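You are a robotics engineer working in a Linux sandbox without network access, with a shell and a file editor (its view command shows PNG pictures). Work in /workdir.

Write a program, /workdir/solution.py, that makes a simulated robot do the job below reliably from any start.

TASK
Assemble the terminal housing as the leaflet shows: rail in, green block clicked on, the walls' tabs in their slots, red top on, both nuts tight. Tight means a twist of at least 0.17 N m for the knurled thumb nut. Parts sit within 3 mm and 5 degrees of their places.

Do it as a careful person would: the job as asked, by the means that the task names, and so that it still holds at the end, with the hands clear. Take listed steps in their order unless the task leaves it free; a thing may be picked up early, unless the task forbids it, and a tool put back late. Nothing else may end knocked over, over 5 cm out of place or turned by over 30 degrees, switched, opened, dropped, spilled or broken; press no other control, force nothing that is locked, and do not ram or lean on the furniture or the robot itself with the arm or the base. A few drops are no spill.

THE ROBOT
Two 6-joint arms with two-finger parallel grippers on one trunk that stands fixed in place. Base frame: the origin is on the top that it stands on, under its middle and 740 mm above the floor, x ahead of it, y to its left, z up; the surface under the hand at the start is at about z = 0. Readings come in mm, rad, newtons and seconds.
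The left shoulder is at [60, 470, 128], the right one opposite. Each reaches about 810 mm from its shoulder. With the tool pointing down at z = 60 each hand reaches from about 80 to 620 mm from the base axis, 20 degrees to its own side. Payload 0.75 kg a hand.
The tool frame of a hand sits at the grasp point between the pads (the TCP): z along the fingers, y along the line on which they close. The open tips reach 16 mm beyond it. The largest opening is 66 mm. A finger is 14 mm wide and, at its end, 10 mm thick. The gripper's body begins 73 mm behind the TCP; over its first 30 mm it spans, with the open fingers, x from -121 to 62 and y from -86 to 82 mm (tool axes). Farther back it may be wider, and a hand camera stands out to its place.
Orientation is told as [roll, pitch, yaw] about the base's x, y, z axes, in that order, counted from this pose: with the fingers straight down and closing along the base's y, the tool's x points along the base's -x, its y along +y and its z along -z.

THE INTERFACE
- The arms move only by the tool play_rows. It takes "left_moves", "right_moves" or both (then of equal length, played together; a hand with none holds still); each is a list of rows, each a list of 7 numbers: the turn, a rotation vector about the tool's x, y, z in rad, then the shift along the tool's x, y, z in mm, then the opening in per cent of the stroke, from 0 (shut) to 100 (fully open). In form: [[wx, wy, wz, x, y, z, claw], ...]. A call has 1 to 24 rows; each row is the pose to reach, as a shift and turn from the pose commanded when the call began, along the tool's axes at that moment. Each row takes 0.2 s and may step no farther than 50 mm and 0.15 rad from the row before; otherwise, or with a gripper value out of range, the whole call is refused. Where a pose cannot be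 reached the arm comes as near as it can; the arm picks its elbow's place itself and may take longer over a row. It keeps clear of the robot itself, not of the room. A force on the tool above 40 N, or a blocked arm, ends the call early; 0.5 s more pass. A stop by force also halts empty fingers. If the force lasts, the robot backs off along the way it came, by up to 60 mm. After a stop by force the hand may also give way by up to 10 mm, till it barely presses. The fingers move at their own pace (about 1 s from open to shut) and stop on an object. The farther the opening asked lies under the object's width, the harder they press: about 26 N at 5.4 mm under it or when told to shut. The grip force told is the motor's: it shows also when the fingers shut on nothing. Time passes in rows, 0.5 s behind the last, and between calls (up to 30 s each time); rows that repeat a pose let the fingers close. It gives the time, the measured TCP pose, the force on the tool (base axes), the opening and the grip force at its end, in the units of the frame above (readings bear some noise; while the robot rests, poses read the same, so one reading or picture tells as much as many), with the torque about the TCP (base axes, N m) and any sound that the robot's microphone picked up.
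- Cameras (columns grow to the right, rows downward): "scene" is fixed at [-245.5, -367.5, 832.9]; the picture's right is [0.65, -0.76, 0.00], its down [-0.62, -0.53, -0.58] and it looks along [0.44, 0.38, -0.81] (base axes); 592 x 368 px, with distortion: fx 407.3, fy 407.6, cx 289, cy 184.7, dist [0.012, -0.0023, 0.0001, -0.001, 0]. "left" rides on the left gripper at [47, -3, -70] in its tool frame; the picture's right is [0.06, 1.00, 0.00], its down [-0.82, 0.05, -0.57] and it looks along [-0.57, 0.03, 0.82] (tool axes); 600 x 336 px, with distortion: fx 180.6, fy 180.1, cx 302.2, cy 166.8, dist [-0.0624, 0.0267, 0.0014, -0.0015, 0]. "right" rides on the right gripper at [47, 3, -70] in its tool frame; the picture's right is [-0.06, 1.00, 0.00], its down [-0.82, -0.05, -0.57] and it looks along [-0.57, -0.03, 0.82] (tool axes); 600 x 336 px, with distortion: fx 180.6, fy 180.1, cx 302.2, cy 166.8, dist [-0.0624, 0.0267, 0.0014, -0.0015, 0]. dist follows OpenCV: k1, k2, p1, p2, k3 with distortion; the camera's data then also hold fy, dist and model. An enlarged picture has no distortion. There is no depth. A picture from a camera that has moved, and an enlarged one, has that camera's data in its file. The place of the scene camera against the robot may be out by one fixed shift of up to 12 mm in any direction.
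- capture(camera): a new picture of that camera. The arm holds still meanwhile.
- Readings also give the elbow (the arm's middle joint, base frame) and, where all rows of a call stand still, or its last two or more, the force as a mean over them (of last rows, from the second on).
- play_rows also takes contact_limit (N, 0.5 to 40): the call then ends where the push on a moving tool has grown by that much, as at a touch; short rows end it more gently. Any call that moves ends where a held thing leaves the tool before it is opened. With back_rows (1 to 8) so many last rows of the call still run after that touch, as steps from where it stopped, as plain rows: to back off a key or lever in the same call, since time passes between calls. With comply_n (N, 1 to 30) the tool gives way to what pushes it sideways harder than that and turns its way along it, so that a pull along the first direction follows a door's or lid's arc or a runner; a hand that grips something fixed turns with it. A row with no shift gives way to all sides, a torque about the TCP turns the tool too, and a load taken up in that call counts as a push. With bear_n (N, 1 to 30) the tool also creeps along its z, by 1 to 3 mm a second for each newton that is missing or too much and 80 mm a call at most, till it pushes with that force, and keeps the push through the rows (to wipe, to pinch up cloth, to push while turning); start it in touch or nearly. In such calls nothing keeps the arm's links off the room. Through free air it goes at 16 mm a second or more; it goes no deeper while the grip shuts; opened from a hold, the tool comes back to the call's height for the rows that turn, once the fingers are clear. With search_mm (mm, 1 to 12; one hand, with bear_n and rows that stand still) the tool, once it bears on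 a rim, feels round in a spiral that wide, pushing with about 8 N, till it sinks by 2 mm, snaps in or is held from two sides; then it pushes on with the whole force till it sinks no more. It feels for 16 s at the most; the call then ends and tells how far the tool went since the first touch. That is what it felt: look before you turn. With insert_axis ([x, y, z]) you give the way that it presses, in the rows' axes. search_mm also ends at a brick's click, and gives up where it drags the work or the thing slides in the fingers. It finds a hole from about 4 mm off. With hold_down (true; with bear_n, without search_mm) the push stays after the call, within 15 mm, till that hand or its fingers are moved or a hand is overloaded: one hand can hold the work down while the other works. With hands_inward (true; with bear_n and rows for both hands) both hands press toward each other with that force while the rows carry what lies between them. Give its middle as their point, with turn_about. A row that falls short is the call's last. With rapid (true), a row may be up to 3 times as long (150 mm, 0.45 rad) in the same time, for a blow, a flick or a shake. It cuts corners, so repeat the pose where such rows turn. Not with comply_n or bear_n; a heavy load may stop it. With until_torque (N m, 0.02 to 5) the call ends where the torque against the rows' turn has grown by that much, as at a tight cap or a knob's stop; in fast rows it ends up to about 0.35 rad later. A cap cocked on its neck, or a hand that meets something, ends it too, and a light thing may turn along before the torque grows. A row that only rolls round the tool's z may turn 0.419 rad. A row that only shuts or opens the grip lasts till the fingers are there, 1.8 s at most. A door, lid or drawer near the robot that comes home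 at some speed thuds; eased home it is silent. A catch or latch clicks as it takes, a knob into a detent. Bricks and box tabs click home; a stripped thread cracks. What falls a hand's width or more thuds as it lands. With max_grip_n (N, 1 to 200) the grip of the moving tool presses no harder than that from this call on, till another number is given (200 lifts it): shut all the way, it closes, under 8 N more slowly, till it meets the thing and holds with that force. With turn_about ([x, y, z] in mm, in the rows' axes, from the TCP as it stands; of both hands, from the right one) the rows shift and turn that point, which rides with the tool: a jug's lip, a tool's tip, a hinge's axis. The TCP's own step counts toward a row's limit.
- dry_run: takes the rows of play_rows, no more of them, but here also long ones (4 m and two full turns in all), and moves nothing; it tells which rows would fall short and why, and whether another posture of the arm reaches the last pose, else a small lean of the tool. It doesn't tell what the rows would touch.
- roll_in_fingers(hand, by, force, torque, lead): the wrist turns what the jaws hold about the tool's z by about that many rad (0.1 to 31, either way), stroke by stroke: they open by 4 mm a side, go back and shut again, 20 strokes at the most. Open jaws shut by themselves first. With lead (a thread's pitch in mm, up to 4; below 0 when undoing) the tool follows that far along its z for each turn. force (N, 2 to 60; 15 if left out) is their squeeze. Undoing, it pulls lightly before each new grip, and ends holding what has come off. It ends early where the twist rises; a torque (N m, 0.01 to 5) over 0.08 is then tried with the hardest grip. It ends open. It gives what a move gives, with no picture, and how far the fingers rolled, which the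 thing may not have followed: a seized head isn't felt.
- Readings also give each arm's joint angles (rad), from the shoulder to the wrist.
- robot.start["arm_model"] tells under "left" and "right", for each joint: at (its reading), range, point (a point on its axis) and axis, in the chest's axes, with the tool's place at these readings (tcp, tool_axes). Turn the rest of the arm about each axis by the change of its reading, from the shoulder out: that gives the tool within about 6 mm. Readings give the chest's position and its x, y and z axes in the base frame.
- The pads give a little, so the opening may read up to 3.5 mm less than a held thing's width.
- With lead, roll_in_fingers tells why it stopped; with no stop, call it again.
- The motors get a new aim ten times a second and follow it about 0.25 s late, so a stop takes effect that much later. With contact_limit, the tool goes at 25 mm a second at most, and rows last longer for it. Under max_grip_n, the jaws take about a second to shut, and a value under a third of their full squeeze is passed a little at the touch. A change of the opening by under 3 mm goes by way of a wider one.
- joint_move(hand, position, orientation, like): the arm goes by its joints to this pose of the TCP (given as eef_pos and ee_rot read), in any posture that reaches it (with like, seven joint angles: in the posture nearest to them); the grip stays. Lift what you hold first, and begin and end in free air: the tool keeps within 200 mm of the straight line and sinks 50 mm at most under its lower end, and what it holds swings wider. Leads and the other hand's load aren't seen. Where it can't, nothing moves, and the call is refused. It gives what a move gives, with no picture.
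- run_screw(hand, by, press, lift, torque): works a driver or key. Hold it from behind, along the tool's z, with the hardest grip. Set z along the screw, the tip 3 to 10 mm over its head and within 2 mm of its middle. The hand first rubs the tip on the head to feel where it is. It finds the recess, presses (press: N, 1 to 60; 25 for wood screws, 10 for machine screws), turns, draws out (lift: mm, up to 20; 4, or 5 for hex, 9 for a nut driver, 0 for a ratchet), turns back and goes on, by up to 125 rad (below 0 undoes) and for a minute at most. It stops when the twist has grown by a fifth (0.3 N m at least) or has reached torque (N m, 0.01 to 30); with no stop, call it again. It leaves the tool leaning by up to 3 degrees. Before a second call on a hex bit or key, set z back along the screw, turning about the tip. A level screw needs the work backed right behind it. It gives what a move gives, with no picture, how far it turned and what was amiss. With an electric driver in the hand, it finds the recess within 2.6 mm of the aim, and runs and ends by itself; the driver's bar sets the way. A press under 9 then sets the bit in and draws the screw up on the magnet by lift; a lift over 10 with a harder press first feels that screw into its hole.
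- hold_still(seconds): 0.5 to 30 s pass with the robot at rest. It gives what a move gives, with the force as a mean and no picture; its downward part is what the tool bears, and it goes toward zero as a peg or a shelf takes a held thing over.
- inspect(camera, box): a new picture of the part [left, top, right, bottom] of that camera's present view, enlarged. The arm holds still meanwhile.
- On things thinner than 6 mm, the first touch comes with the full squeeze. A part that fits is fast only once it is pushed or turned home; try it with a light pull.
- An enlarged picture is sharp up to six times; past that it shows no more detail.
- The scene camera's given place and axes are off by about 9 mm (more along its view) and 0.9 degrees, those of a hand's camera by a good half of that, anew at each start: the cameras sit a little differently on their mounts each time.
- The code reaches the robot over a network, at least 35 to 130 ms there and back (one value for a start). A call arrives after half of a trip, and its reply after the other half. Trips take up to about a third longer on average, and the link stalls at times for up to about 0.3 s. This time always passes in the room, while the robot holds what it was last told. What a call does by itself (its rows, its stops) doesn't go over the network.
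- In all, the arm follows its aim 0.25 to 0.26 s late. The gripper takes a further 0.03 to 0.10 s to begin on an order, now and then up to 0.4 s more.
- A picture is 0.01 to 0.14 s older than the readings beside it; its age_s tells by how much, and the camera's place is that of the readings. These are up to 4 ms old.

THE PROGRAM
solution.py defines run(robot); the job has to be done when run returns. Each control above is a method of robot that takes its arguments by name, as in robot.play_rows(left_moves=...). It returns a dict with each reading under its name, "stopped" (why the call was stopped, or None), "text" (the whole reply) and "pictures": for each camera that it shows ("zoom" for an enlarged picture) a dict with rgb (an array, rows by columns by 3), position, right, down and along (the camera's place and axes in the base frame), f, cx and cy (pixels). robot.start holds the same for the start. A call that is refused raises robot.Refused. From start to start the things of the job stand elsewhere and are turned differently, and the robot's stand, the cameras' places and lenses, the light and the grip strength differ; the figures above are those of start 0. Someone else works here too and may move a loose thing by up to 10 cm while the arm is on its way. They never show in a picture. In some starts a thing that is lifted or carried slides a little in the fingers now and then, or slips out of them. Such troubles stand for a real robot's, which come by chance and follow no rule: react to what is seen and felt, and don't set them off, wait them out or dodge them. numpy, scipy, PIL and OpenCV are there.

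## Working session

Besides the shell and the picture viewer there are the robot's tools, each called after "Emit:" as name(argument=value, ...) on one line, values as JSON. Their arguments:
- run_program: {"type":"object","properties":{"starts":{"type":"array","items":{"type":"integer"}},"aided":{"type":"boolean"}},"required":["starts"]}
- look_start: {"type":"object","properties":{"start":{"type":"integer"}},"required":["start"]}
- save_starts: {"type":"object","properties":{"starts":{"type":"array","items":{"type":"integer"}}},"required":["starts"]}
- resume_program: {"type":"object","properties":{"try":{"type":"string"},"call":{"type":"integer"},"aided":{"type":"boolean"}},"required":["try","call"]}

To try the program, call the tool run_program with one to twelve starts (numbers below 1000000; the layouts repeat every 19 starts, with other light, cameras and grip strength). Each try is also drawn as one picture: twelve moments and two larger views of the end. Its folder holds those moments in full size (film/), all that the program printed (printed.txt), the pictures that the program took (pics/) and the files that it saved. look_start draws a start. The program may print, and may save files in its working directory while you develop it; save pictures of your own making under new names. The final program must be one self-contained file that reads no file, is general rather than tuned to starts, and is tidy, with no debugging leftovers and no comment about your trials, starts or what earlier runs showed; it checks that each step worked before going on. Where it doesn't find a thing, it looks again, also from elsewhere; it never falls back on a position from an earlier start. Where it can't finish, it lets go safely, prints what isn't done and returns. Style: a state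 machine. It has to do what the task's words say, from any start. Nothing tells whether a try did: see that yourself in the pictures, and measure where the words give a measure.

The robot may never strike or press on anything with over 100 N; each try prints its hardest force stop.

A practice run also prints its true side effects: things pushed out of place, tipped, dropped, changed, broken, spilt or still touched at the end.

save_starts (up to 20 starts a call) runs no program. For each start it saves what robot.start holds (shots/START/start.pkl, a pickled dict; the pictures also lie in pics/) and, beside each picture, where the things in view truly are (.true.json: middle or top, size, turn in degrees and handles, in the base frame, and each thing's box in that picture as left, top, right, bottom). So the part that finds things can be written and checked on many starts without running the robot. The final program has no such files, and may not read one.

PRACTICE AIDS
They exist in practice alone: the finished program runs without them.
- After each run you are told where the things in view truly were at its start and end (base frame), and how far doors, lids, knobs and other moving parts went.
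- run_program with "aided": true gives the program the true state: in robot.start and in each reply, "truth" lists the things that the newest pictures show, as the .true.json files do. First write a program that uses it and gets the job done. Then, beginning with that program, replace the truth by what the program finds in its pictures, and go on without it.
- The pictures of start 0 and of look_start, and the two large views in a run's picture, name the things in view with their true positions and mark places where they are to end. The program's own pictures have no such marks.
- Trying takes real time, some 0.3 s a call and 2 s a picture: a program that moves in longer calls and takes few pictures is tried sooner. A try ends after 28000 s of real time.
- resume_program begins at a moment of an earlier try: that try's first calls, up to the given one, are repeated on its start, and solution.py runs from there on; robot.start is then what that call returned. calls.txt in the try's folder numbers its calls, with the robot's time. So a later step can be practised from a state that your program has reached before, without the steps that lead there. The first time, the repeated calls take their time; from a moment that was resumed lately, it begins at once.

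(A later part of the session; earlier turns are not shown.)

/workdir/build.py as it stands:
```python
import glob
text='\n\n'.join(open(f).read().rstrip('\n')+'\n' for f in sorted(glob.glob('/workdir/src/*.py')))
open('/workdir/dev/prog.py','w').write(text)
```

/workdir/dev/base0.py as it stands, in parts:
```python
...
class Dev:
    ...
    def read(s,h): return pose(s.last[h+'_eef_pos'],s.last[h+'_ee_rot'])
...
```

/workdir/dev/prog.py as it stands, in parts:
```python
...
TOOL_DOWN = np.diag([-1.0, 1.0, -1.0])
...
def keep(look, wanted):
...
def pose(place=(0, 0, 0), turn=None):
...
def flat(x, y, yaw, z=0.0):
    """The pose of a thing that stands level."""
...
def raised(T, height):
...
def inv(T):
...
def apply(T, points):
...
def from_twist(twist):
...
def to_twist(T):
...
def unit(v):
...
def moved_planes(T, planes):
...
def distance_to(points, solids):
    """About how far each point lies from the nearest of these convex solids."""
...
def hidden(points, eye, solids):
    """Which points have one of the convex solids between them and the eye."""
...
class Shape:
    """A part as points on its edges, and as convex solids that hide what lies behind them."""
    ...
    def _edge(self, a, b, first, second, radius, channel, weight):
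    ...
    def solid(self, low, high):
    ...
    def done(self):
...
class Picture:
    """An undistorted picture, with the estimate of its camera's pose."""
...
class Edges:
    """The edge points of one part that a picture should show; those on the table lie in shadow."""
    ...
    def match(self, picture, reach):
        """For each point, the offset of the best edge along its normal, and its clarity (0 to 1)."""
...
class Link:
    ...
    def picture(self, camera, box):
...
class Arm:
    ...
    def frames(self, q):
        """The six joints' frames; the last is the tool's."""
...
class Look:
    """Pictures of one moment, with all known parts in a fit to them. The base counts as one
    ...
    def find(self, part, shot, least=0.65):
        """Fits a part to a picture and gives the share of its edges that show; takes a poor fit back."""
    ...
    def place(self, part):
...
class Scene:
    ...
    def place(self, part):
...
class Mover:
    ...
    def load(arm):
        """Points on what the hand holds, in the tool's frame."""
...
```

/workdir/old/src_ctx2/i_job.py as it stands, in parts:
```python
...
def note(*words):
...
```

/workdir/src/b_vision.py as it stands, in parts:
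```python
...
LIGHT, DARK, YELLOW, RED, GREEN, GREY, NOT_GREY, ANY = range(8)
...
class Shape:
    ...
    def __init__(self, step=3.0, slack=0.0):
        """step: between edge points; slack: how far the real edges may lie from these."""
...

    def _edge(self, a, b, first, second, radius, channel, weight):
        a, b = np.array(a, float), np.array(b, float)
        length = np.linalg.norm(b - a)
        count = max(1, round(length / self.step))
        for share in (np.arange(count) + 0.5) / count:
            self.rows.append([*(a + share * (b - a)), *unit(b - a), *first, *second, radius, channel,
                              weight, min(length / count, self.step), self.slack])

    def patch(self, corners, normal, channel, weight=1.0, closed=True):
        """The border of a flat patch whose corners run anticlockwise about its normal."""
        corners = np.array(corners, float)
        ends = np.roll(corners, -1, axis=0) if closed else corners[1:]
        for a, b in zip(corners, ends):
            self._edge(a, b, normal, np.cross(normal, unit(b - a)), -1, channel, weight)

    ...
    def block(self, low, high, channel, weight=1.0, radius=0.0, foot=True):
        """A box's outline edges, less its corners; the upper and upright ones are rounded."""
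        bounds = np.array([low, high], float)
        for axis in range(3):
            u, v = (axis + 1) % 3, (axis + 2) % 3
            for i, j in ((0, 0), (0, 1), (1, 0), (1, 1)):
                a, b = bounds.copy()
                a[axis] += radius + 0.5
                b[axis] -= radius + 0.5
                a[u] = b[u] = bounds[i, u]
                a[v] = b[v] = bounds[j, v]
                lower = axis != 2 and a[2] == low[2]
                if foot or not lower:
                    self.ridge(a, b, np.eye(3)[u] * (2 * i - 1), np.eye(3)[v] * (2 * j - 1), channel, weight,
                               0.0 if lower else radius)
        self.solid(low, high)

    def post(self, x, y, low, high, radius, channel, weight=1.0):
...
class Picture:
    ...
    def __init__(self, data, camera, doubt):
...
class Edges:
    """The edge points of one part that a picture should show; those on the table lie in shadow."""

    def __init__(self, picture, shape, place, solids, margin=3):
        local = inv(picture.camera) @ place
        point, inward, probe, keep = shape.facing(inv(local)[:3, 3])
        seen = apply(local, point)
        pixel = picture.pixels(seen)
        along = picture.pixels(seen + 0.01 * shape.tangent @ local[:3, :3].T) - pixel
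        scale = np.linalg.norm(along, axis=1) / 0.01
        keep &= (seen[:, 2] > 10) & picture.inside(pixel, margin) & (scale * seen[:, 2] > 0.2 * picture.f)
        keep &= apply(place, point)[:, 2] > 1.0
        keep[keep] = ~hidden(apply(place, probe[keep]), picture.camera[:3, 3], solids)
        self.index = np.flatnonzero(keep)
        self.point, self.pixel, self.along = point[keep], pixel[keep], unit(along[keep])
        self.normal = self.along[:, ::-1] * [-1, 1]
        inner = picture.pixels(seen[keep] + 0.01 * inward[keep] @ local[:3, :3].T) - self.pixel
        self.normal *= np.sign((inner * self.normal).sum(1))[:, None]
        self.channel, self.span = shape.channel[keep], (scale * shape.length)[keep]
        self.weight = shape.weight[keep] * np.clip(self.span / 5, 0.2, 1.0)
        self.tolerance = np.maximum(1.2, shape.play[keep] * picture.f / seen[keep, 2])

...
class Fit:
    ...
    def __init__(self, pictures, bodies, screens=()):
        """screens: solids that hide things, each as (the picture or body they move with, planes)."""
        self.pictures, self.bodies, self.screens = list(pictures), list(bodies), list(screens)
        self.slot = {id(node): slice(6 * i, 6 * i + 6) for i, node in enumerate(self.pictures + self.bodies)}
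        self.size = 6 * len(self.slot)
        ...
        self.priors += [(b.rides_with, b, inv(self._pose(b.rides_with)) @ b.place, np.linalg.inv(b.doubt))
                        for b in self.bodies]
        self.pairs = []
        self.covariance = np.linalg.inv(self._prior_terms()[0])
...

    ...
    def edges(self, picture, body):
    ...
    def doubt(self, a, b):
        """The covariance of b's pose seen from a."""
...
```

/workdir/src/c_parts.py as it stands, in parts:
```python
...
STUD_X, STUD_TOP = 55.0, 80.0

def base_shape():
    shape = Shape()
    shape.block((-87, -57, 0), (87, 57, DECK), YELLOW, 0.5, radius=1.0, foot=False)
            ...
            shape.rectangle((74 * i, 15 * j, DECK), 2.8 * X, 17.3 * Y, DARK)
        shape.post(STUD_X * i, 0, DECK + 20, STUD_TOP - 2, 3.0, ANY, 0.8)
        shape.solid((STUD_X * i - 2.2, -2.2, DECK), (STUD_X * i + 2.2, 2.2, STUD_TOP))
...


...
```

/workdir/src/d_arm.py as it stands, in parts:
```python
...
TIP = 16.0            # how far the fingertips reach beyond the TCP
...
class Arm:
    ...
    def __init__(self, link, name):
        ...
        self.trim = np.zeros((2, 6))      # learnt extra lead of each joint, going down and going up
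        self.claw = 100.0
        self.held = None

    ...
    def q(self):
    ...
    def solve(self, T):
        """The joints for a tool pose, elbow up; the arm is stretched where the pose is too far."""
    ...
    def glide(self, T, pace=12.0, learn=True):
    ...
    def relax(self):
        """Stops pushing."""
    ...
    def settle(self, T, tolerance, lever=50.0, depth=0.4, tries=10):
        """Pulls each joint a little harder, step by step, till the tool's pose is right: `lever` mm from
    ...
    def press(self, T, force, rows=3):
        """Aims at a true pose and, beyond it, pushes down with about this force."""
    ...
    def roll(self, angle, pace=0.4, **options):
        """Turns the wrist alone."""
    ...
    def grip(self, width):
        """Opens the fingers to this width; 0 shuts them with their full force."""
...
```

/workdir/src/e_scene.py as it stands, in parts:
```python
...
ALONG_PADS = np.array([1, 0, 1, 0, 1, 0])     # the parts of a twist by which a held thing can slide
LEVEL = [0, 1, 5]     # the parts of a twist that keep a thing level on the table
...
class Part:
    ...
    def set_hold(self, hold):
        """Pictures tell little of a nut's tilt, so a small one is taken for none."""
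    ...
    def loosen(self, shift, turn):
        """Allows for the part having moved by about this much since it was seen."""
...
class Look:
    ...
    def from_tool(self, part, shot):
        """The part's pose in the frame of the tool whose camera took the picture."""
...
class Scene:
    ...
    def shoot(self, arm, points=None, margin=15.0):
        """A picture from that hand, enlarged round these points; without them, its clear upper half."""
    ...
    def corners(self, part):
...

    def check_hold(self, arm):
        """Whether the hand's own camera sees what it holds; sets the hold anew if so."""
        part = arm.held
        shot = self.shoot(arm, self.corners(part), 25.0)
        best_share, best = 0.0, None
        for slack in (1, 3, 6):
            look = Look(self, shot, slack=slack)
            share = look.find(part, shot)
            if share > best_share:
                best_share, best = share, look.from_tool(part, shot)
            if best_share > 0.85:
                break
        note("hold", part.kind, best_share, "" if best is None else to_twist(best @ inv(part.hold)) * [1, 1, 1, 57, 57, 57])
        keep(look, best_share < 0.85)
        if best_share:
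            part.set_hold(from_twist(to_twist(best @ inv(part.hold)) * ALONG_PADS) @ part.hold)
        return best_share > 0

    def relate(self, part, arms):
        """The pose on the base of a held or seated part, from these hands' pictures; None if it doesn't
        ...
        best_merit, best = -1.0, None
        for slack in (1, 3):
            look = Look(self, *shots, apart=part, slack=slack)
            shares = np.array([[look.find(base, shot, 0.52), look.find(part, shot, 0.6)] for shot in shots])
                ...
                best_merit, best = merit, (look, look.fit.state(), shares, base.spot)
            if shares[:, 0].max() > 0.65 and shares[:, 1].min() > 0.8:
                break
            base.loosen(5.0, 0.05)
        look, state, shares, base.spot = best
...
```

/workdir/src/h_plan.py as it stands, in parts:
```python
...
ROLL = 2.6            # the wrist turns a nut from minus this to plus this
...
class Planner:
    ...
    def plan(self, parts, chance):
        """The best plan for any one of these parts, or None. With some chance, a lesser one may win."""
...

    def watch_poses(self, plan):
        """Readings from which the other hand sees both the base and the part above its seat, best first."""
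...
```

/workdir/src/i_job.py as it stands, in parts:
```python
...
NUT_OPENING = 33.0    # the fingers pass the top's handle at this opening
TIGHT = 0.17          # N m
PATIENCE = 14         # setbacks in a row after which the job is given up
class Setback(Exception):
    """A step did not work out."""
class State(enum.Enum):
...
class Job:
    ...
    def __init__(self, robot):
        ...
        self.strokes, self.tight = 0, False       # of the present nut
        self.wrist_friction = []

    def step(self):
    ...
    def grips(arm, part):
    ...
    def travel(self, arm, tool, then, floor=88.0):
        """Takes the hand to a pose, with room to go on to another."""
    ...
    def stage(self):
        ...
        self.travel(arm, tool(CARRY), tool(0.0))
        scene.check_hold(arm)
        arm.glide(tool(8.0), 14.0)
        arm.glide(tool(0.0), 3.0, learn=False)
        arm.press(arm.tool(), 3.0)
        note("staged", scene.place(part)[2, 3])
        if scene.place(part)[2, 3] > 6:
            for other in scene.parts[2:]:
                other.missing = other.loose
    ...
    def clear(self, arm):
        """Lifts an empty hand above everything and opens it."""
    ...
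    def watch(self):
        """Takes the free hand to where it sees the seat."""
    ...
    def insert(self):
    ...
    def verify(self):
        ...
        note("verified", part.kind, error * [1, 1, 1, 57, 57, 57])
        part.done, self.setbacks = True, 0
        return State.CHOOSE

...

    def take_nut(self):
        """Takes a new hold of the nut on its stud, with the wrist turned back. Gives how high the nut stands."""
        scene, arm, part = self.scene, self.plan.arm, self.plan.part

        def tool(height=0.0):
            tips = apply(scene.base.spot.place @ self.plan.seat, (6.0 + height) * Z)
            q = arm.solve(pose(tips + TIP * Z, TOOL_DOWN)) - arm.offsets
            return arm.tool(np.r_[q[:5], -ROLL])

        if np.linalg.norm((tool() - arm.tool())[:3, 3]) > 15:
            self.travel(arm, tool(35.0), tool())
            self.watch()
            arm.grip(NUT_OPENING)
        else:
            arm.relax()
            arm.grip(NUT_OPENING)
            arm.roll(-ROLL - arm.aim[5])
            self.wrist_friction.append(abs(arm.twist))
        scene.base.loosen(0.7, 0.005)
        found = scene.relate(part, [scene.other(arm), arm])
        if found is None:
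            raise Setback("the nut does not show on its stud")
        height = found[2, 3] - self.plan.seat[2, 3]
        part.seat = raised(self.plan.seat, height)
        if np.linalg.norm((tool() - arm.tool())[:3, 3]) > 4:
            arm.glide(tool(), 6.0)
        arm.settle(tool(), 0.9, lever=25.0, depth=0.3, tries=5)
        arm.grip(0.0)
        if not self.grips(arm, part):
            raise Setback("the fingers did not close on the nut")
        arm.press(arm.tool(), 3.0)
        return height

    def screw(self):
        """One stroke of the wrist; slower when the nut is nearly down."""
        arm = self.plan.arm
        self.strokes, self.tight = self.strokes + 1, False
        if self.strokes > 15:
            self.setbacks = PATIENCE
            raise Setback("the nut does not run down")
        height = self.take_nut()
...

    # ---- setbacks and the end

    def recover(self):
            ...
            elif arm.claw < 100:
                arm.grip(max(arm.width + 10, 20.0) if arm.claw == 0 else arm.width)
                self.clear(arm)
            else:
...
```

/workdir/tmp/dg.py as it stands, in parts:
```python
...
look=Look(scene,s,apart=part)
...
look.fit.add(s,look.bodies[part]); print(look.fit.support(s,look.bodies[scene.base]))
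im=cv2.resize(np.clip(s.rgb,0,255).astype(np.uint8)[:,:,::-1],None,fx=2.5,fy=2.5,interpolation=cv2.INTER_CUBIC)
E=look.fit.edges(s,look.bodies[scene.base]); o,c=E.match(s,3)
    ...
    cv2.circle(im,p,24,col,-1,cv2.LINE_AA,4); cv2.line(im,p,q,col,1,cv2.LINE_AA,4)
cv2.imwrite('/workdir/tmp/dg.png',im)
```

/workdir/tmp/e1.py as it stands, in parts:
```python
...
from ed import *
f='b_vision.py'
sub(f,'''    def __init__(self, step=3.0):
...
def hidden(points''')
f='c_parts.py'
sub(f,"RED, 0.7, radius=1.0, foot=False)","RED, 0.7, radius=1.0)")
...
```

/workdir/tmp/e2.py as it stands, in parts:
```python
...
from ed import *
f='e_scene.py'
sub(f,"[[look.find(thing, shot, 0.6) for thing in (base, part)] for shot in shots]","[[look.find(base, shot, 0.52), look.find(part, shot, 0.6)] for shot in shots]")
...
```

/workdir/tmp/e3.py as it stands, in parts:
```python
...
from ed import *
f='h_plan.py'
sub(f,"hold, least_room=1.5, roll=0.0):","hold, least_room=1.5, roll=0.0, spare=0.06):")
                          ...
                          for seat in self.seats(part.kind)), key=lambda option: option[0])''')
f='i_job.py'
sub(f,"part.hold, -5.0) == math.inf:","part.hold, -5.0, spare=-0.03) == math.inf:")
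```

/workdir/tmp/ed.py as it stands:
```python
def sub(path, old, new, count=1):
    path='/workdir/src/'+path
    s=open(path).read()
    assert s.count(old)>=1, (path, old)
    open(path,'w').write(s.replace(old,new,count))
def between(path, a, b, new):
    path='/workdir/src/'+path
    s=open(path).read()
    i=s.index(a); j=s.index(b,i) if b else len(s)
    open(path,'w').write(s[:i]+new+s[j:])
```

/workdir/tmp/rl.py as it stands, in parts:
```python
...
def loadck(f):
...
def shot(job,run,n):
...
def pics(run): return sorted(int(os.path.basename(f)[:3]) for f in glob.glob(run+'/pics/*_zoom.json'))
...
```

View /workdir/tmp/m.png

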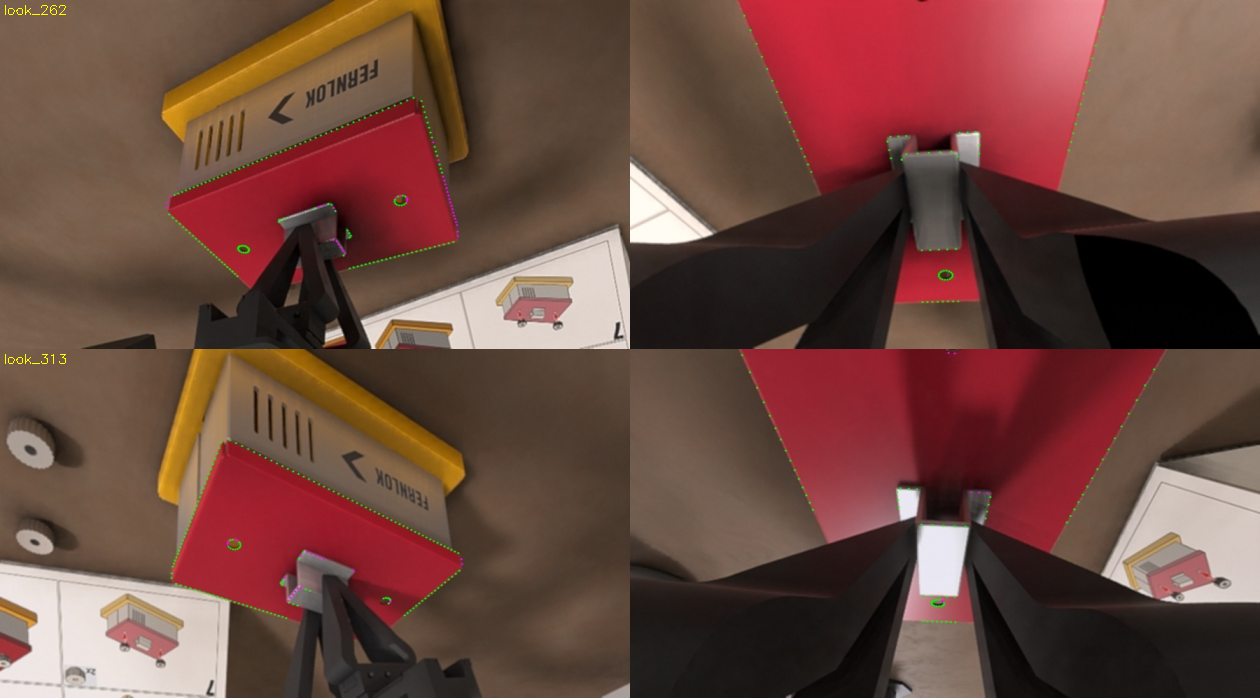

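```bash
cd /workdir && cat > tmp/dg3.py <<'EOF'
import sys; sys.path.insert(0,'/workdir/tmp')
from rl import *
def test_shape(kind):
    s=Shape()
    for a,b,n in (((-84,-57),(84,-57),-Y),((84,57),(-84,57),Y),((87,-54),(87,54),X),((-87,54),(-87,-54),-X)):
        a,b=np.array(a,float),np.array(b,float)
        if kind=='foot': s._edge((*a,0),(*b,0),n,Z,-1,YELLOW,1)
        if kind=='ridge': s._edge((*(a-.3*n[:2]),15.7),(*(b-.3*n[:2]),15.7),n,-Z,-1,DARK,1)
    s.solid((-80,-50,1),(80,50,15))
    return s.done()
res={'foot':[], 'ridge':[]}
for run in sorted(glob.glob('/workdir/runs/020_*')):
    job=loadck(sorted(glob.glob(run+'/ck_*_CHOOSE.pkl'))[0])
    J={n:json.load(open(f'{run}/pics/{n:03d}_zoom.json')) for n in pics(run)[:40]}
    for s in job.scene.sightings:
        if s.spot is not job.scene.base.spot: continue
        p=apply(s.arm.frames(s.q)[5],s.arm.given_mount[:3,3])
        d,n=min((np.linalg.norm(p-J[n]['position']),n) for n in J)
        if d>2.5: continue
        dat=dict(J[n]); dat['rgb']=cv2.imread(f'{run}/pics/{n:03d}_zoom.png')[:,:,::-1]*s.arm.gains
        pic=Picture(dat,raised(s.camera,5),None)
        for k in res:
            sh=test_shape(k); E=Edges(pic,sh,raised(np.eye(4),5),moved_planes(raised(np.eye(4),5),sh.solids))
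            if len(E.pixel)<10: continue
            o,c=E.match(pic,3)
            for nrm in (X,-X,Y,-Y):
                m=sh.first[E.index]@nrm>.9
                if m.sum()<10: continue
                ray=unit(s.camera[:3,3]-E.point[m].mean(0)); sc=pic.f/np.linalg.norm(s.camera[:3,3]-E.point[m].mean(0))
                res[k].append((ray@nrm,np.median(o[m])/sc,np.std(o[m])/sc,c[m].mean(),sc))
for k,v in res.items():
    v=np.array(v); print(k,len(v))
    for lo,hi in ((.15,.3),(.3,.5),(.5,.7),(.7,1)):
        w=v[(v[:,0]>=lo)&(v[:,0]<hi)]
        print('  facing %.2f-%.2f n=%d offset %.2f +- %.2f  scatter %.2f clarity %.2f (min %.2f) scale %.1f'%(lo,hi,len(w),w[:,1].mean(),w[:,1].std(),w[:,2].mean(),w[:,3].mean(),w[:,3].min(),w[:,4].mean()))
EOF
python3 tmp/dg3.py
```

```text
foot 82
  facing 0.15-0.30 n=25 offset 0.29 +- 0.88  scatter 0.36 clarity 0.91 (min 0.04) scale 1.1
  facing 0.30-0.50 n=34 offset 0.65 +- 0.19  scatter 0.13 clarity 1.00 (min 1.00) scale 1.2
  facing 0.50-0.70 n=23 offset 0.73 +- 0.11  scatter 0.10 clarity 1.00 (min 1.00) scale 1.3/workdir/tmp/dg3.py:35: RuntimeWarning: Mean of empty slice.
  print('  facing %.2f-%.2f n=%d offset %.2f +- %.2f  scatter %.2f clarity %.2f (min %.2f) scale %.1f'%(lo,hi,len(w),w[:,1].mean(),w[:,1].std(),w[:,2].mean(),w[:,3].mean(),w[:,3].min(),w[:,4].mean()))
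numpy/_core/_methods.py:144: RuntimeWarning: invalid value encountered in scalar divide
  ret = ret.dtype.type(ret / rcount)
numpy/_core/_methods.py:222: RuntimeWarning: Degrees of freedom <= 0 for slice
  ret = _var(a, axis=axis, dtype=dtype, out=out, ddof=ddof,
numpy/_core/_methods.py:180: RuntimeWarning: invalid value encountered in divide
  arrmean = um.true_divide(arrmean, div, out=arrmean,
numpy/_core/_methods.py:214: RuntimeWarning: invalid value encountered in scalar divide
  ret = ret.dtype.type(ret / rcount)
Traceback (most recent call last):
  File "/workdir/tmp/dg3.py", line 35, in <module>
    print('  facing %.2f-%.2f n=%d offset %.2f +- %.2f  scatter %.2f clarity %.2f (min %.2f) scale %.1f'%(lo,hi,len(w),w[:,1].mean(),w[:,1].std(),w[:,2].mean(),w[:,3].mean(),w[:,3].min(),w[:,4].mean()))
                                                                                                                                                                              ~~~~~~~~~~^^
ValueError: zero-size array to reduction operation minimum which has no identity
```

```bash
cd /workdir && cat > tmp/e4.py <<'EOF'
import sys; sys.path.insert(0,'/workdir/tmp')
from ed import *
f='b_vision.py'
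sub(f,"keep &= apply(place, point)[:, 2] > 1.0","keep &= apply(place, point)[:, 2] > 0.5")
sub(f,'''                               0.0 if lower else radius)
        self.solid(low, high)''','''                               0.0 if lower else radius)
        self.solid(low, high - 0.5 * Z)''')
sub(f,"    def _edge(self, a, b, first, second, radius, channel, weight):","    def edge(self, a, b, first, second, radius, channel, weight):\n        \"\"\"A radius below 0 makes it a border on a face with the normal `first`, whose inner side is `second`.\"\"\"")
s=open('/workdir/src/b_vision.py').read().replace('self._edge(','self.edge('); open('/workdir/src/b_vision.py','w').write(s)
f='c_parts.py'
sub(f,'''        shape.post(STUD_X * i''','''        shape.edge((-84, 56.8 * i, 0.8), (84, 56.8 * i, 0.8), unit(i * Y - 0.2 * Z), Z, -1, YELLOW, 0.25)
        shape.edge((86.8 * i, -54, 0.8), (86.8 * i, 54, 0.8), unit(i * X - 0.2 * Z), Z, -1, YELLOW, 0.25)
        shape.post(STUD_X * i''')
sub(f,'''def base_shape():
    shape = Shape()''','''def base_shape():
    shape = Shape(slack=0.6)''')
EOF
python3 tmp/e4.py && python3 build.py && cat >> tmp/rl.py <<'EOF'
def shots_at(job,run,call):
    """the pictures of the inspect calls just before this call, by arm"""
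    calls=[l.split() for l in open(run+'/calls.txt')]
    ins=[int(c[0]) for c in calls if c[3]=='inspect']; P=pics(run)
    return [shot(job,run,P[ins.index(c)]) for c in (call-1,call) if c in ins]
def overlay(look,s,parts,k=1.5):
    im=cv2.resize(np.clip(s.rgb,0,255).astype(np.uint8)[:,:,::-1],None,fx=k,fy=k,interpolation=cv2.INTER_CUBIC)
    for p in parts:
        E=look.fit.edges(s,look.bodies[p])
        if not len(E.pixel): continue
        o,c=E.match(s,3)
        for u,n,oo,cc,tt in zip(E.pixel,E.normal,o,c,E.tolerance):
            col=(0,255,0) if abs(oo)<tt and cc>.3 else (255,0,255) if cc>.3 else (255,255,0)
            cv2.circle(im,tuple(int(x) for x in np.round(((u+.5)*k-.5)*16)),18,col,-1,cv2.LINE_AA,4)
    return im
EOF
cat > tmp/dg4.py <<'EOF'
import sys; sys.path.insert(0,'/workdir/tmp')
from rl import *
ims=[]
for run,call in (('020_start103',262),('020_start108',313)):
    run='/workdir/runs/'+run; job=loadck(f'{run}/ck_{call}_RECOVER.pkl'); part=job.plan.part; base=job.scene.base
    shots=shots_at(job,run,call); look=Look(job.scene,*shots,apart=part)
    print([[look.find(t,s,0.3) for t in (base,part)] for s in shots], to_twist(inv(inv(base.spot.place)@job.scene.place(part))@look.between(base,part))*[1,1,1,57,57,57],np.sqrt(np.diag(look.fit.doubt(look.bodies[base],look.bodies[part])))*[10,10,10,570,570,570])
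    ims.append(overlay(look,shots[0],[base]))
cv2.imwrite('/workdir/tmp/dg.png',np.vstack(ims))
EOF
python3 tmp/dg4.py; python3 tmp/dg.py; python3 tmp/dg4.py >/dev/null
```

```text
[[0.5665880404244309, 0.8702415917517774], [0.0, 1.0]] [ 0.2  0.4 -0.1  0.   0.  -0.1] [3.2 4.1 4.3 2.2 1.8 2. ]
[[0.6044544487388117, 0.9600153701458684], [0.0, 0.9041322865903197]] [ 0.4  0.2  0.  -0.   0.  -0. ] [3.  3.8 4.2 2.2 1.8 1.9]
(0.580978474327706, 308)
(0.5729833385121264, 306)
```

View /workdir/tmp/dg.png

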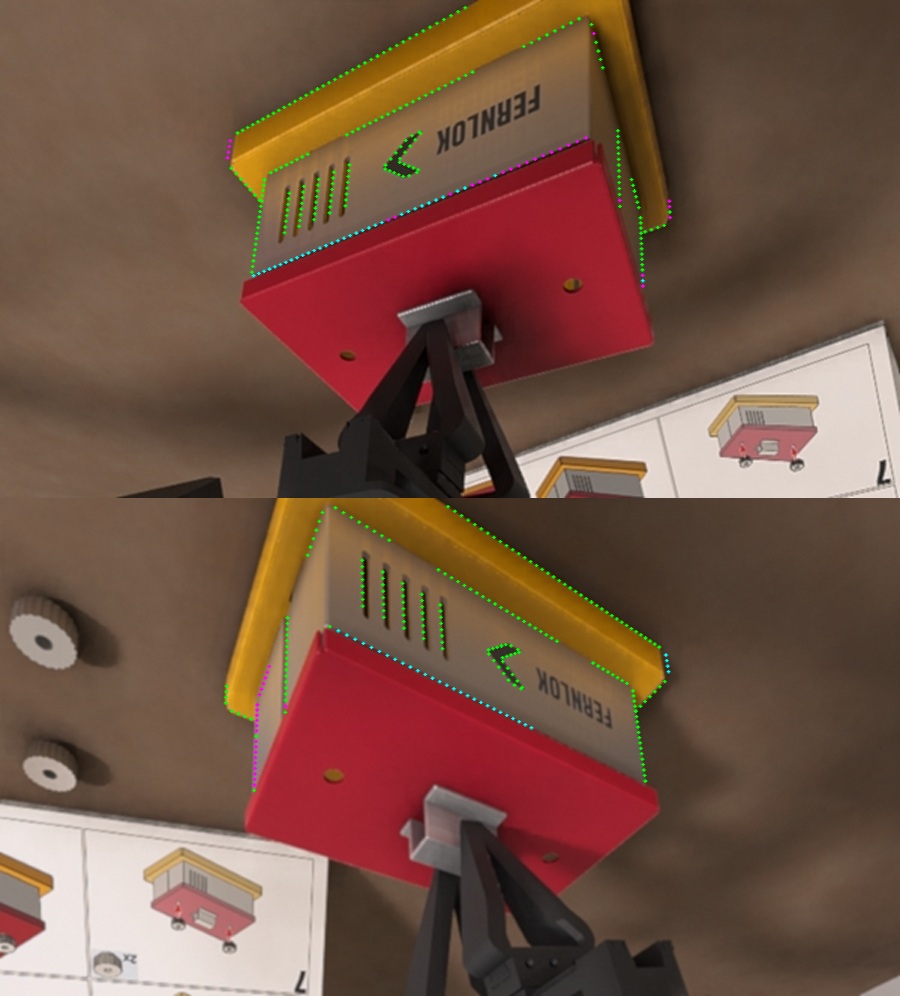

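```bash
cd /workdir && cat > tmp/e5.py <<'EOF'
import sys; sys.path.insert(0,'/workdir/tmp')
from ed import *
f='b_vision.py'
sub(f,'''"""The edge points of one part that a picture should show; those on the table lie in shadow."""''','''"""The edge points of one part that a picture should show: those that face it, that none of the
    other solids hides, and that don't lie in the shadow on the table or just under another thing."""''')
sub(f,"def __init__(self, picture, shape, place, solids, margin=3):","def __init__(self, picture, shape, place, others, margin=3):")
sub(f,'''        keep[keep] = ~hidden(apply(place, probe[keep]), picture.camera[:3, 3], solids)''','''        probe = apply(place, probe[keep])
        keep[keep] = (~hidden(probe, picture.camera[:3, 3], np.r_[others, moved_planes(place, shape.solids)])
                      & (distance_to(probe + 9 * Z, others) > 0))''')
sub(f,"for b in self.bodies]\n        solids +=","for b in self.bodies if b is not body]\n        solids +=")
EOF
python3 tmp/e5.py && python3 build.py && python3 tmp/dg4.py; sed -i 's/fx=2.5,fy=2.5/fx=2,fy=2/; s/\*2.5-/*2-/g' tmp/dg.py; python3 tmp/dg.py
```

```text
[[0.8962364192132849, 0.8765844140705751], [0.0, 1.0]] [ 0.2  0.4 -0.1  0.1  0.  -0. ] [3.3 4.2 4.3 2.4 1.8 2.1]
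[[0.9344039906709039, 0.9620170915278917], [0.0, 0.913282265395501]] [ 0.4  0.2  0.  -0.   0.  -0. ] [3.  3.8 4.2 2.3 1.8 1.9]
(0.6121470672552681, 302)
(0.5620989589621361, 302)
```

View /workdir/tmp/dg.png

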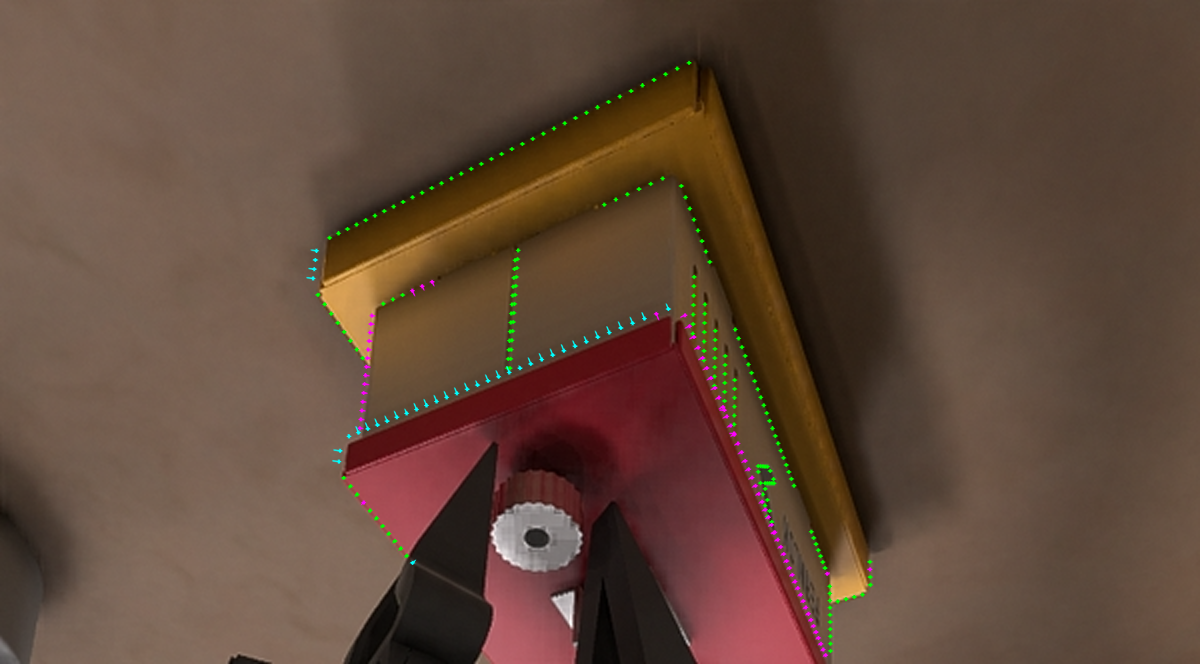

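```bash
cd /workdir && cat > tmp/slides.py <<'EOF'
import re,glob,sys
for d in sorted(glob.glob(f'/workdir/runs/{sys.argv[1]}*')):
    st=''
    for l in open(d+'/notes.txt'):
        w=l.split()
        if len(w)<3: continue
        if w[1]=='==': st=w[2]
        if 'left the tool' in l and '!!' in l: print(d[-12:],l[:60].strip())
        if w[1] in('hold','relate') and st not in('SCREW','VERIFY'):
            m=re.findall(r'\[([^\]]*)\]',l); v=[x for x in m if len(x.split())==6]
            if not v: print(d[-12:],st,l.strip()); continue
            v=[float(x) for x in v[0].split()]
            if max(map(abs,v[:3]))>3 or abs(v[4])>4: print(d[-12:],st,' '.join(w[:4]),v)
EOF
python3 tmp/slides.py 019;python3 tmp/slides.py 020; python3 tmp/slides.py 018
```

```text
s/019_start4 BRING 227 hold top 0.00
s/019_start4 BRING 233 relate top 3 [7.3, 0.4, -0.9, 0.6, -23.8, -1.0]
s/019_start5 BRING 195 relate wall 1 [0.6, -4.1, 0.8, -3.7, 0.7, 0.0]
s/019_start5 BRING 195 relate wall 3 [0.5, -4.1, 0.9, -3.6, 0.7, 0.0]
s/019_start7 198 !! STAGE stopped in row 9 (left hand): the held thing le
s/019_start7 BRING 269 relate top 1 [-0.6, 0.2, -6.8, 0.5, -0.1, -0.3]
020_start103 BRING 83 relate rail 1 [-0.3, 0.1, -5.1, 0.1, -0.1, -0.3]
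020_start103 BRING 208 hold wall 1.00 [-3.5, -0.7, -6.8, -0.5, 3.0, -0.2]
020_start103 BRING 214 relate wall 3 [-3.9, 0.3, -12.8, -0.3, 2.3, 0.6]
020_start103 BRING 274 relate top 1 [0.3, -0.2, -7.1, -0.1, -0.0, -0.2]
020_start103 BRING 426 relate nut 1 [0.5, -0.4, -3.9, 0.9, -0.8, 0.0]
020_start104 BRING 113 hold rail 0.87 [-0.0, -0.2, 3.5, 0.4, 0.1, -0.1]
020_start105 BRING 155 relate wall 1 [0.5, -0.2, 3.7, 0.2, 0.2, -0.1]
020_start105 BRING 155 relate wall 3 [0.4, -0.2, 3.8, 0.2, 0.2, -0.1]
020_start105 BRING 204 relate wall 1 [1.1, 0.6, 3.1, -0.3, -0.6, -0.1]
020_start108 BRING 134 relate block 1 [0.4, 0.3, -4.5, 0.1, 0.1, 0.1]
020_start108 BRING 166 relate wall 3 [-0.8, -0.3, -3.2, 0.6, -0.0, 0.3]
020_start108 BRING 170 relate wall 1 [-0.0, 0.1, 4.3, -0.5, -0.2, 0.1]
020_start108 BRING 170 relate wall 3 [-0.1, 0.2, 4.4, -0.4, -0.2, 0.1]
020_start108 ALIGN 173 relate wall 1 [-0.6, -0.1, -6.3, -0.1, 0.0, -0.3]
020_start108 STAGE 264 hold top 0.95 [0.0, -0.5, 9.8, -0.1, 0.4, -0.3]
020_start108 284 !! FETCH stopped in row 9 (left hand): the held thing le
/020_start98 BRING 81 relate rail 1 [0.8, -0.2, -4.2, -0.2, 0.1, -0.0]
/020_start98 BRING 114 relate block 1 [-0.1, 0.9, -8.3, -0.1, 1.2, -0.2]
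/020_start98 BRING 148 hold wall 0.82 [0.0, -2.0, -20.6, -0.1, 6.6, -0.2]
/020_start98 BRING 152 relate wall 3 [8.4, 0.2, -19.0, -0.1, -6.7, -0.3]
/020_start98 BRING 186 hold wall 0.84 [-0.1, -1.2, 10.8, -1.5, -2.2, 0.3]
/020_start98 BRING 191 relate wall 1 [3.6, -0.7, 10.6, 0.3, -2.2, -0.2]
/020_start98 BRING 191 relate wall 3 [3.3, -0.6, 10.9, 0.2, -2.2, -0.2]
s/018_start0 BRING 188 relate wall 1 [-0.9, 3.1, 2.5, 2.9, -0.6, 0.1]
s/018_start0 BRING 188 relate wall 3 [-0.9, 3.1, 2.5, 2.9, -0.7, 0.1]
s/018_start1 BRING 150 relate wall 1 [0.4, 0.0, -6.4, 0.1, 0.7, 0.2]
s/018_start1 BRING 150 relate wall 3 [0.3, -0.0, -6.5, 0.1, 0.7, 0.2]
s/018_start1 BRING 187 relate wall 1 [0.3, 5.4, -1.4, 4.3, -1.1, -0.1]
s/018_start1 BRING 187 relate wall 3 [0.4, 5.4, -1.5, 4.3, -1.1, -0.0]
```

```bash
cd /workdir && grep -h "hold wall" runs/020_*/notes.txt | cut -c1-70; ls runs/020_start98/look_1[48]*.jpg; SC=0.7 python3 tmp/mont.py tmp/m.png 2 runs/020_start98/look_148.jpg runs/020_start98/look_186.jpg
```

```text
154 hold wall 1.00 [-0.1 -0.1 1.6 0.2 -0.5 -0.1]
198 hold wall 0.97 [-0.0 -0.1 0.8 0.1 -0.3 -0.2]
218 hold wall 0.95 [-0.2 -0.4 1.4 -0.2 -0.4 -0.6]
151 hold wall 1.00 [-0.0 -0.2 0.5 -1.0 -0.1 -0.0]
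208 hold wall 1.00 [-3.5 -0.7 -6.8 -0.5 3.0 -0.2]
185 hold wall 0.91 [-0.0 -0.4 1.2 1.5 -0.4 0.3]
233 hold wall 1.00 [-0.0 -0.5 1.7 1.4 -0.5 0.3]
150 hold wall 0.99 [0.1 0.6 0.8 0.3 -0.3 0.1]
198 hold wall 0.96 [-0.1 0.7 0.9 0.3 0.0 0.0]
148 hold wall 0.96 [-0.0 -0.5 0.6 -0.0 -0.2 -0.2]
216 hold wall 1.00 [-0.0 -0.4 0.3 -0.3 -0.1 -0.1]
146 hold wall 0.91 [0.0 -0.3 1.4 0.1 -0.5 -0.5]
190 hold wall 0.97 [0.0 0.5 1.2 0.5 -0.4 -0.7]
161 hold wall 1.00 [-0.0 -0.1 1.1 0.1 -0.3 -0.3]
201 hold wall 1.00 [-0.0 0.1 1.8 0.0 -0.5 -0.2]
148 hold wall 0.82 [0.0 -2.0 -20.6 -0.1 6.6 -0.2]
186 hold wall 0.84 [-0.1 -1.2 10.8 -1.5 -2.2 0.3]
runs/020_start98/look_140.jpg
runs/020_start98/look_143.jpg
runs/020_start98/look_148.jpg
runs/020_start98/look_186.jpg
```

View /workdir/tmp/m.png

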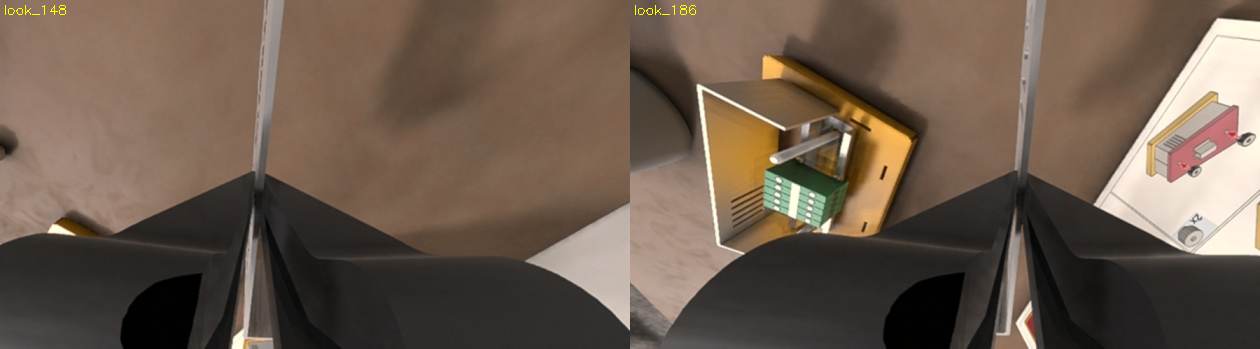

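```bash
cd /workdir && cat > tmp/e6.py <<'EOF'
import sys; sys.path.insert(0,'/workdir/tmp')
from ed import *
f='e_scene.py'
between(f,"    def check_hold(","    def relate(",'''    def check_hold(self, arm):
        """Sets the hold anew from the hand's own picture. A wall it sees edge-on, which tells nothing."""
        part = arm.held
        if part.kind == "wall":
            return
        shot = self.shoot(arm, self.corners(part), 25.0)
        best_merit, best = 0.0, part.hold
        for slack in (1, 3, 6):
            look = Look(self, shot, slack=slack)
            merit = look.find(part, shot) - 0.02 * slack
            if merit > best_merit:
                best_merit, best = merit, look.from_tool(part, shot)
            if best_merit > 0.83:
                break
        note("hold", part.kind, best_merit, to_twist(best @ inv(part.hold)) * [1, 1, 1, 57, 57, 57])
        keep(look, best_merit < 0.83)
        part.set_hold(from_twist(to_twist(best @ inv(part.hold)) * ALONG_PADS) @ part.hold)

''')
sub(f,"for slack in (1, 3):\n            look = Look(self, *shots","for slack in (1, 3, 6):\n            look = Look(self, *shots")
sub(f,'''            if shares[:, 0].max() > 0.65 and shares[:, 1].min() > 0.8:
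                break
            base.loosen(5.0, 0.05)''','''            if shares[:, 0].max() > 0.65 and (shares[:, 1].min() if slack == 1 else shares[0, 1]) > 0.8:
                break
            base.loosen(5.0, 0.05)''')
f='d_arm.py'
sub(f,'''        self.claw = 100.0
''','''        self.idle_twists = []             # the wrist's friction, as felt in turns with nothing held
        self.claw = 100.0
''')
f='h_plan.py'
sub(f,'''    def watch_poses(''','''    def over_stud(self, arm, seat, height=0.0):
        """The tool's pose for a hold of the nut at this seat, with the wrist turned back."""
        tips = apply(self.scene.base.spot.place @ seat, (6.0 + height) * Z)
        return arm.tool(np.r_[(arm.solve(pose(tips + TIP * Z, TOOL_DOWN)) - arm.offsets)[:5], -ROLL])

    def nearest_hand(self, plan):
        """The plan with the arm that stretches least to its seat."""
        seat = self.scene.base.spot.place @ plan.seat
        return plan._replace(arm=min(self.scene.arms, key=lambda arm: np.linalg.norm(arm.shoulder - seat[:3, 3])))

    def watch_poses(''')
f='i_job.py'
sub(f,"        self.wrist_friction = []\n","")
sub(f,'''        if scene.place(part)[2, 3] > 6:
            for other in scene.parts[2:]:''','''        scene.check_hold(arm)
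        if scene.place(part)[2, 3] > (14 if part.kind == "wall" else 6):
            for other in scene.parts[2:]:''')
sub(f,'''        part.done, self.setbacks = True, 0
''','''        part.seat, part.done, self.setbacks = self.plan.seat @ flat(*error[LEVEL]), True, 0
''')
between(f,"    def take_nut(","    # ---- setbacks",'''    def take_nut(self):
        """Takes a new hold of the nut on its stud, with the wrist turned back. Gives how high the nut stands."""
        scene, arm, part = self.scene, self.plan.arm, self.plan.part

        def tool(height=0.0):
            return self.planner.over_stud(arm, self.plan.seat, height)

        if arm.claw == 0:
            arm.relax()
            arm.grip(NUT_OPENING)
            arm.roll(-ROLL - arm.aim[5])
            arm.idle_twists.append(abs(arm.twist))
        else:
            self.plan = self.planner.nearest_hand(self.plan)
            arm = self.plan.arm
            self.travel(arm, tool(35.0), tool())
            self.watch()
            arm.grip(NUT_OPENING)
        scene.base.loosen(0.7, 0.005)
        found = scene.relate(part, [scene.other(arm), arm])
        if found is None:
            raise Setback("the nut does not show on its stud")
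        height = found[2, 3] - self.plan.seat[2, 3]
        part.seat = raised(self.plan.seat, height)
        if np.linalg.norm((tool() - arm.tool())[:3, 3]) > 4:
            arm.glide(tool(), 6.0)
        arm.settle(tool(), 0.9, lever=25.0, depth=0.3, tries=5)
        arm.grip(0.0)
        if not self.grips(arm, part):
            raise Setback("the fingers did not close on the nut")
        arm.press(arm.tool(), 3.0)
        return height

    def turn_nut(self, angle, pace=0.4, **options):
        """Tells whether the turn ended early."""
        stopped = self.plan.arm.roll(angle, pace, **options)
        if not self.grips(self.plan.arm, self.plan.part):
            raise Setback("the nut slipped from the fingers")
        return stopped

    def screw(self):
        """One quick stroke of the wrist, unless the nut is nearly down."""
        self.strokes, self.tight = self.strokes + 1, False
        if self.strokes > 18:
            self.setbacks = PATIENCE
            raise Setback("the nut does not get tight")
        height = self.take_nut()
        note("stroke", height, self.plan.arm.width)
        return State.TIGHTEN if height < 2.0 or self.turn_nut(2 * ROLL, until_torque=0.13) else State.SCREW

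    def tighten(self):
        """Turns on in steps, short ones while the nut resists, till the twist, less the wrist's own
        friction, is well over the demand."""
        arm = self.plan.arm
        friction = np.median(arm.idle_twists or [0.12]) + 0.02
        twists, short_steps = [], 3 if not arm.engaged else 0
        while len(twists) < 14 and arm.aim[5] < ROLL + 0.28 * (short_steps > 0):
            stopped = self.turn_nut(0.025) if short_steps else self.turn_nut(0.3, 0.1, until_torque=0.11)
            twist = arm.twist - friction
            note("  turn", short_steps, arm.q[5], twist, arm.width, stopped or "")
            twists = twists + [twist] if short_steps else []
            short_steps = 3 if stopped or twist > 0.09 else max(short_steps - 1, 0)
            if twists and (twist > 1.8 * TIGHT or sum(value > 1.3 * TIGHT for value in twists) > 2):
                note("tighten", friction, twists, arm.width)
                print(f"A nut is turned with {max(twists):.2f} N m.")
                self.tight = True
                return State.RELEASE
        return State.SCREW

''')
EOF
python3 tmp/e6.py && python3 build.py && python3 tmp/lint.py; grep -n "def thread" -A18 src/i_job.py | head -5
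```

```text
undefined []
unused defs ['align', 'choose', 'fetch', 'finish', 'insert', 'recover', 'release', 'run', 'screw', 'survey', 'thread', 'tighten', 'verify']
unused names ['words']
long [939, 1056, 1652, 1736, 1864]
304:    def thread(self):
305-        """Gives the nut on its stud a first turn, and lets go only if the thread has taken it."""
306-        arm, part = self.plan.arm, self.plan.part
307-        arm.press(self.above_seat(self.height()), 4.0)
308-        before = self.height()
```

```bash
cd /workdir && cat > tmp/e7.py <<'EOF'
import sys; sys.path.insert(0,'/workdir/tmp')
from ed import *
f='i_job.py'
sub(f,"twists, short_steps = [], 3 if not arm.engaged else 0","twists, short_steps = [], 2")
sub(f,'''                arm.grip(max(arm.width + 10, 20.0) if arm.claw == 0 else arm.width)
                self.clear(arm)''','''                if arm.claw == 0 and arm.width > 0.6:
                    arm.grip(arm.width + 10)
                self.clear(arm)''')
EOF
python3 tmp/e7.py && python3 build.py && grep -h " grip " runs/020_*/notes.txt | awk '{print $3}' | sort -n | awk '$1<5' | tr '\n' ' '; grep -h " grip " runs/020_*/notes.txt | awk '{print int($4)}' | sort -n | uniq -c | tr '\n' ' '
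```

```text
0.70 0.90 0.90 1.00 1.00 1.00 1.00 1.10 1.10 1.10 1.10 1.10 1.20 1.20 1.20 1.30 1.50       2 19       6 20       4 22       3 23       3 26       8 27       4 28       5 30       7 31      10 32      11 33 
```

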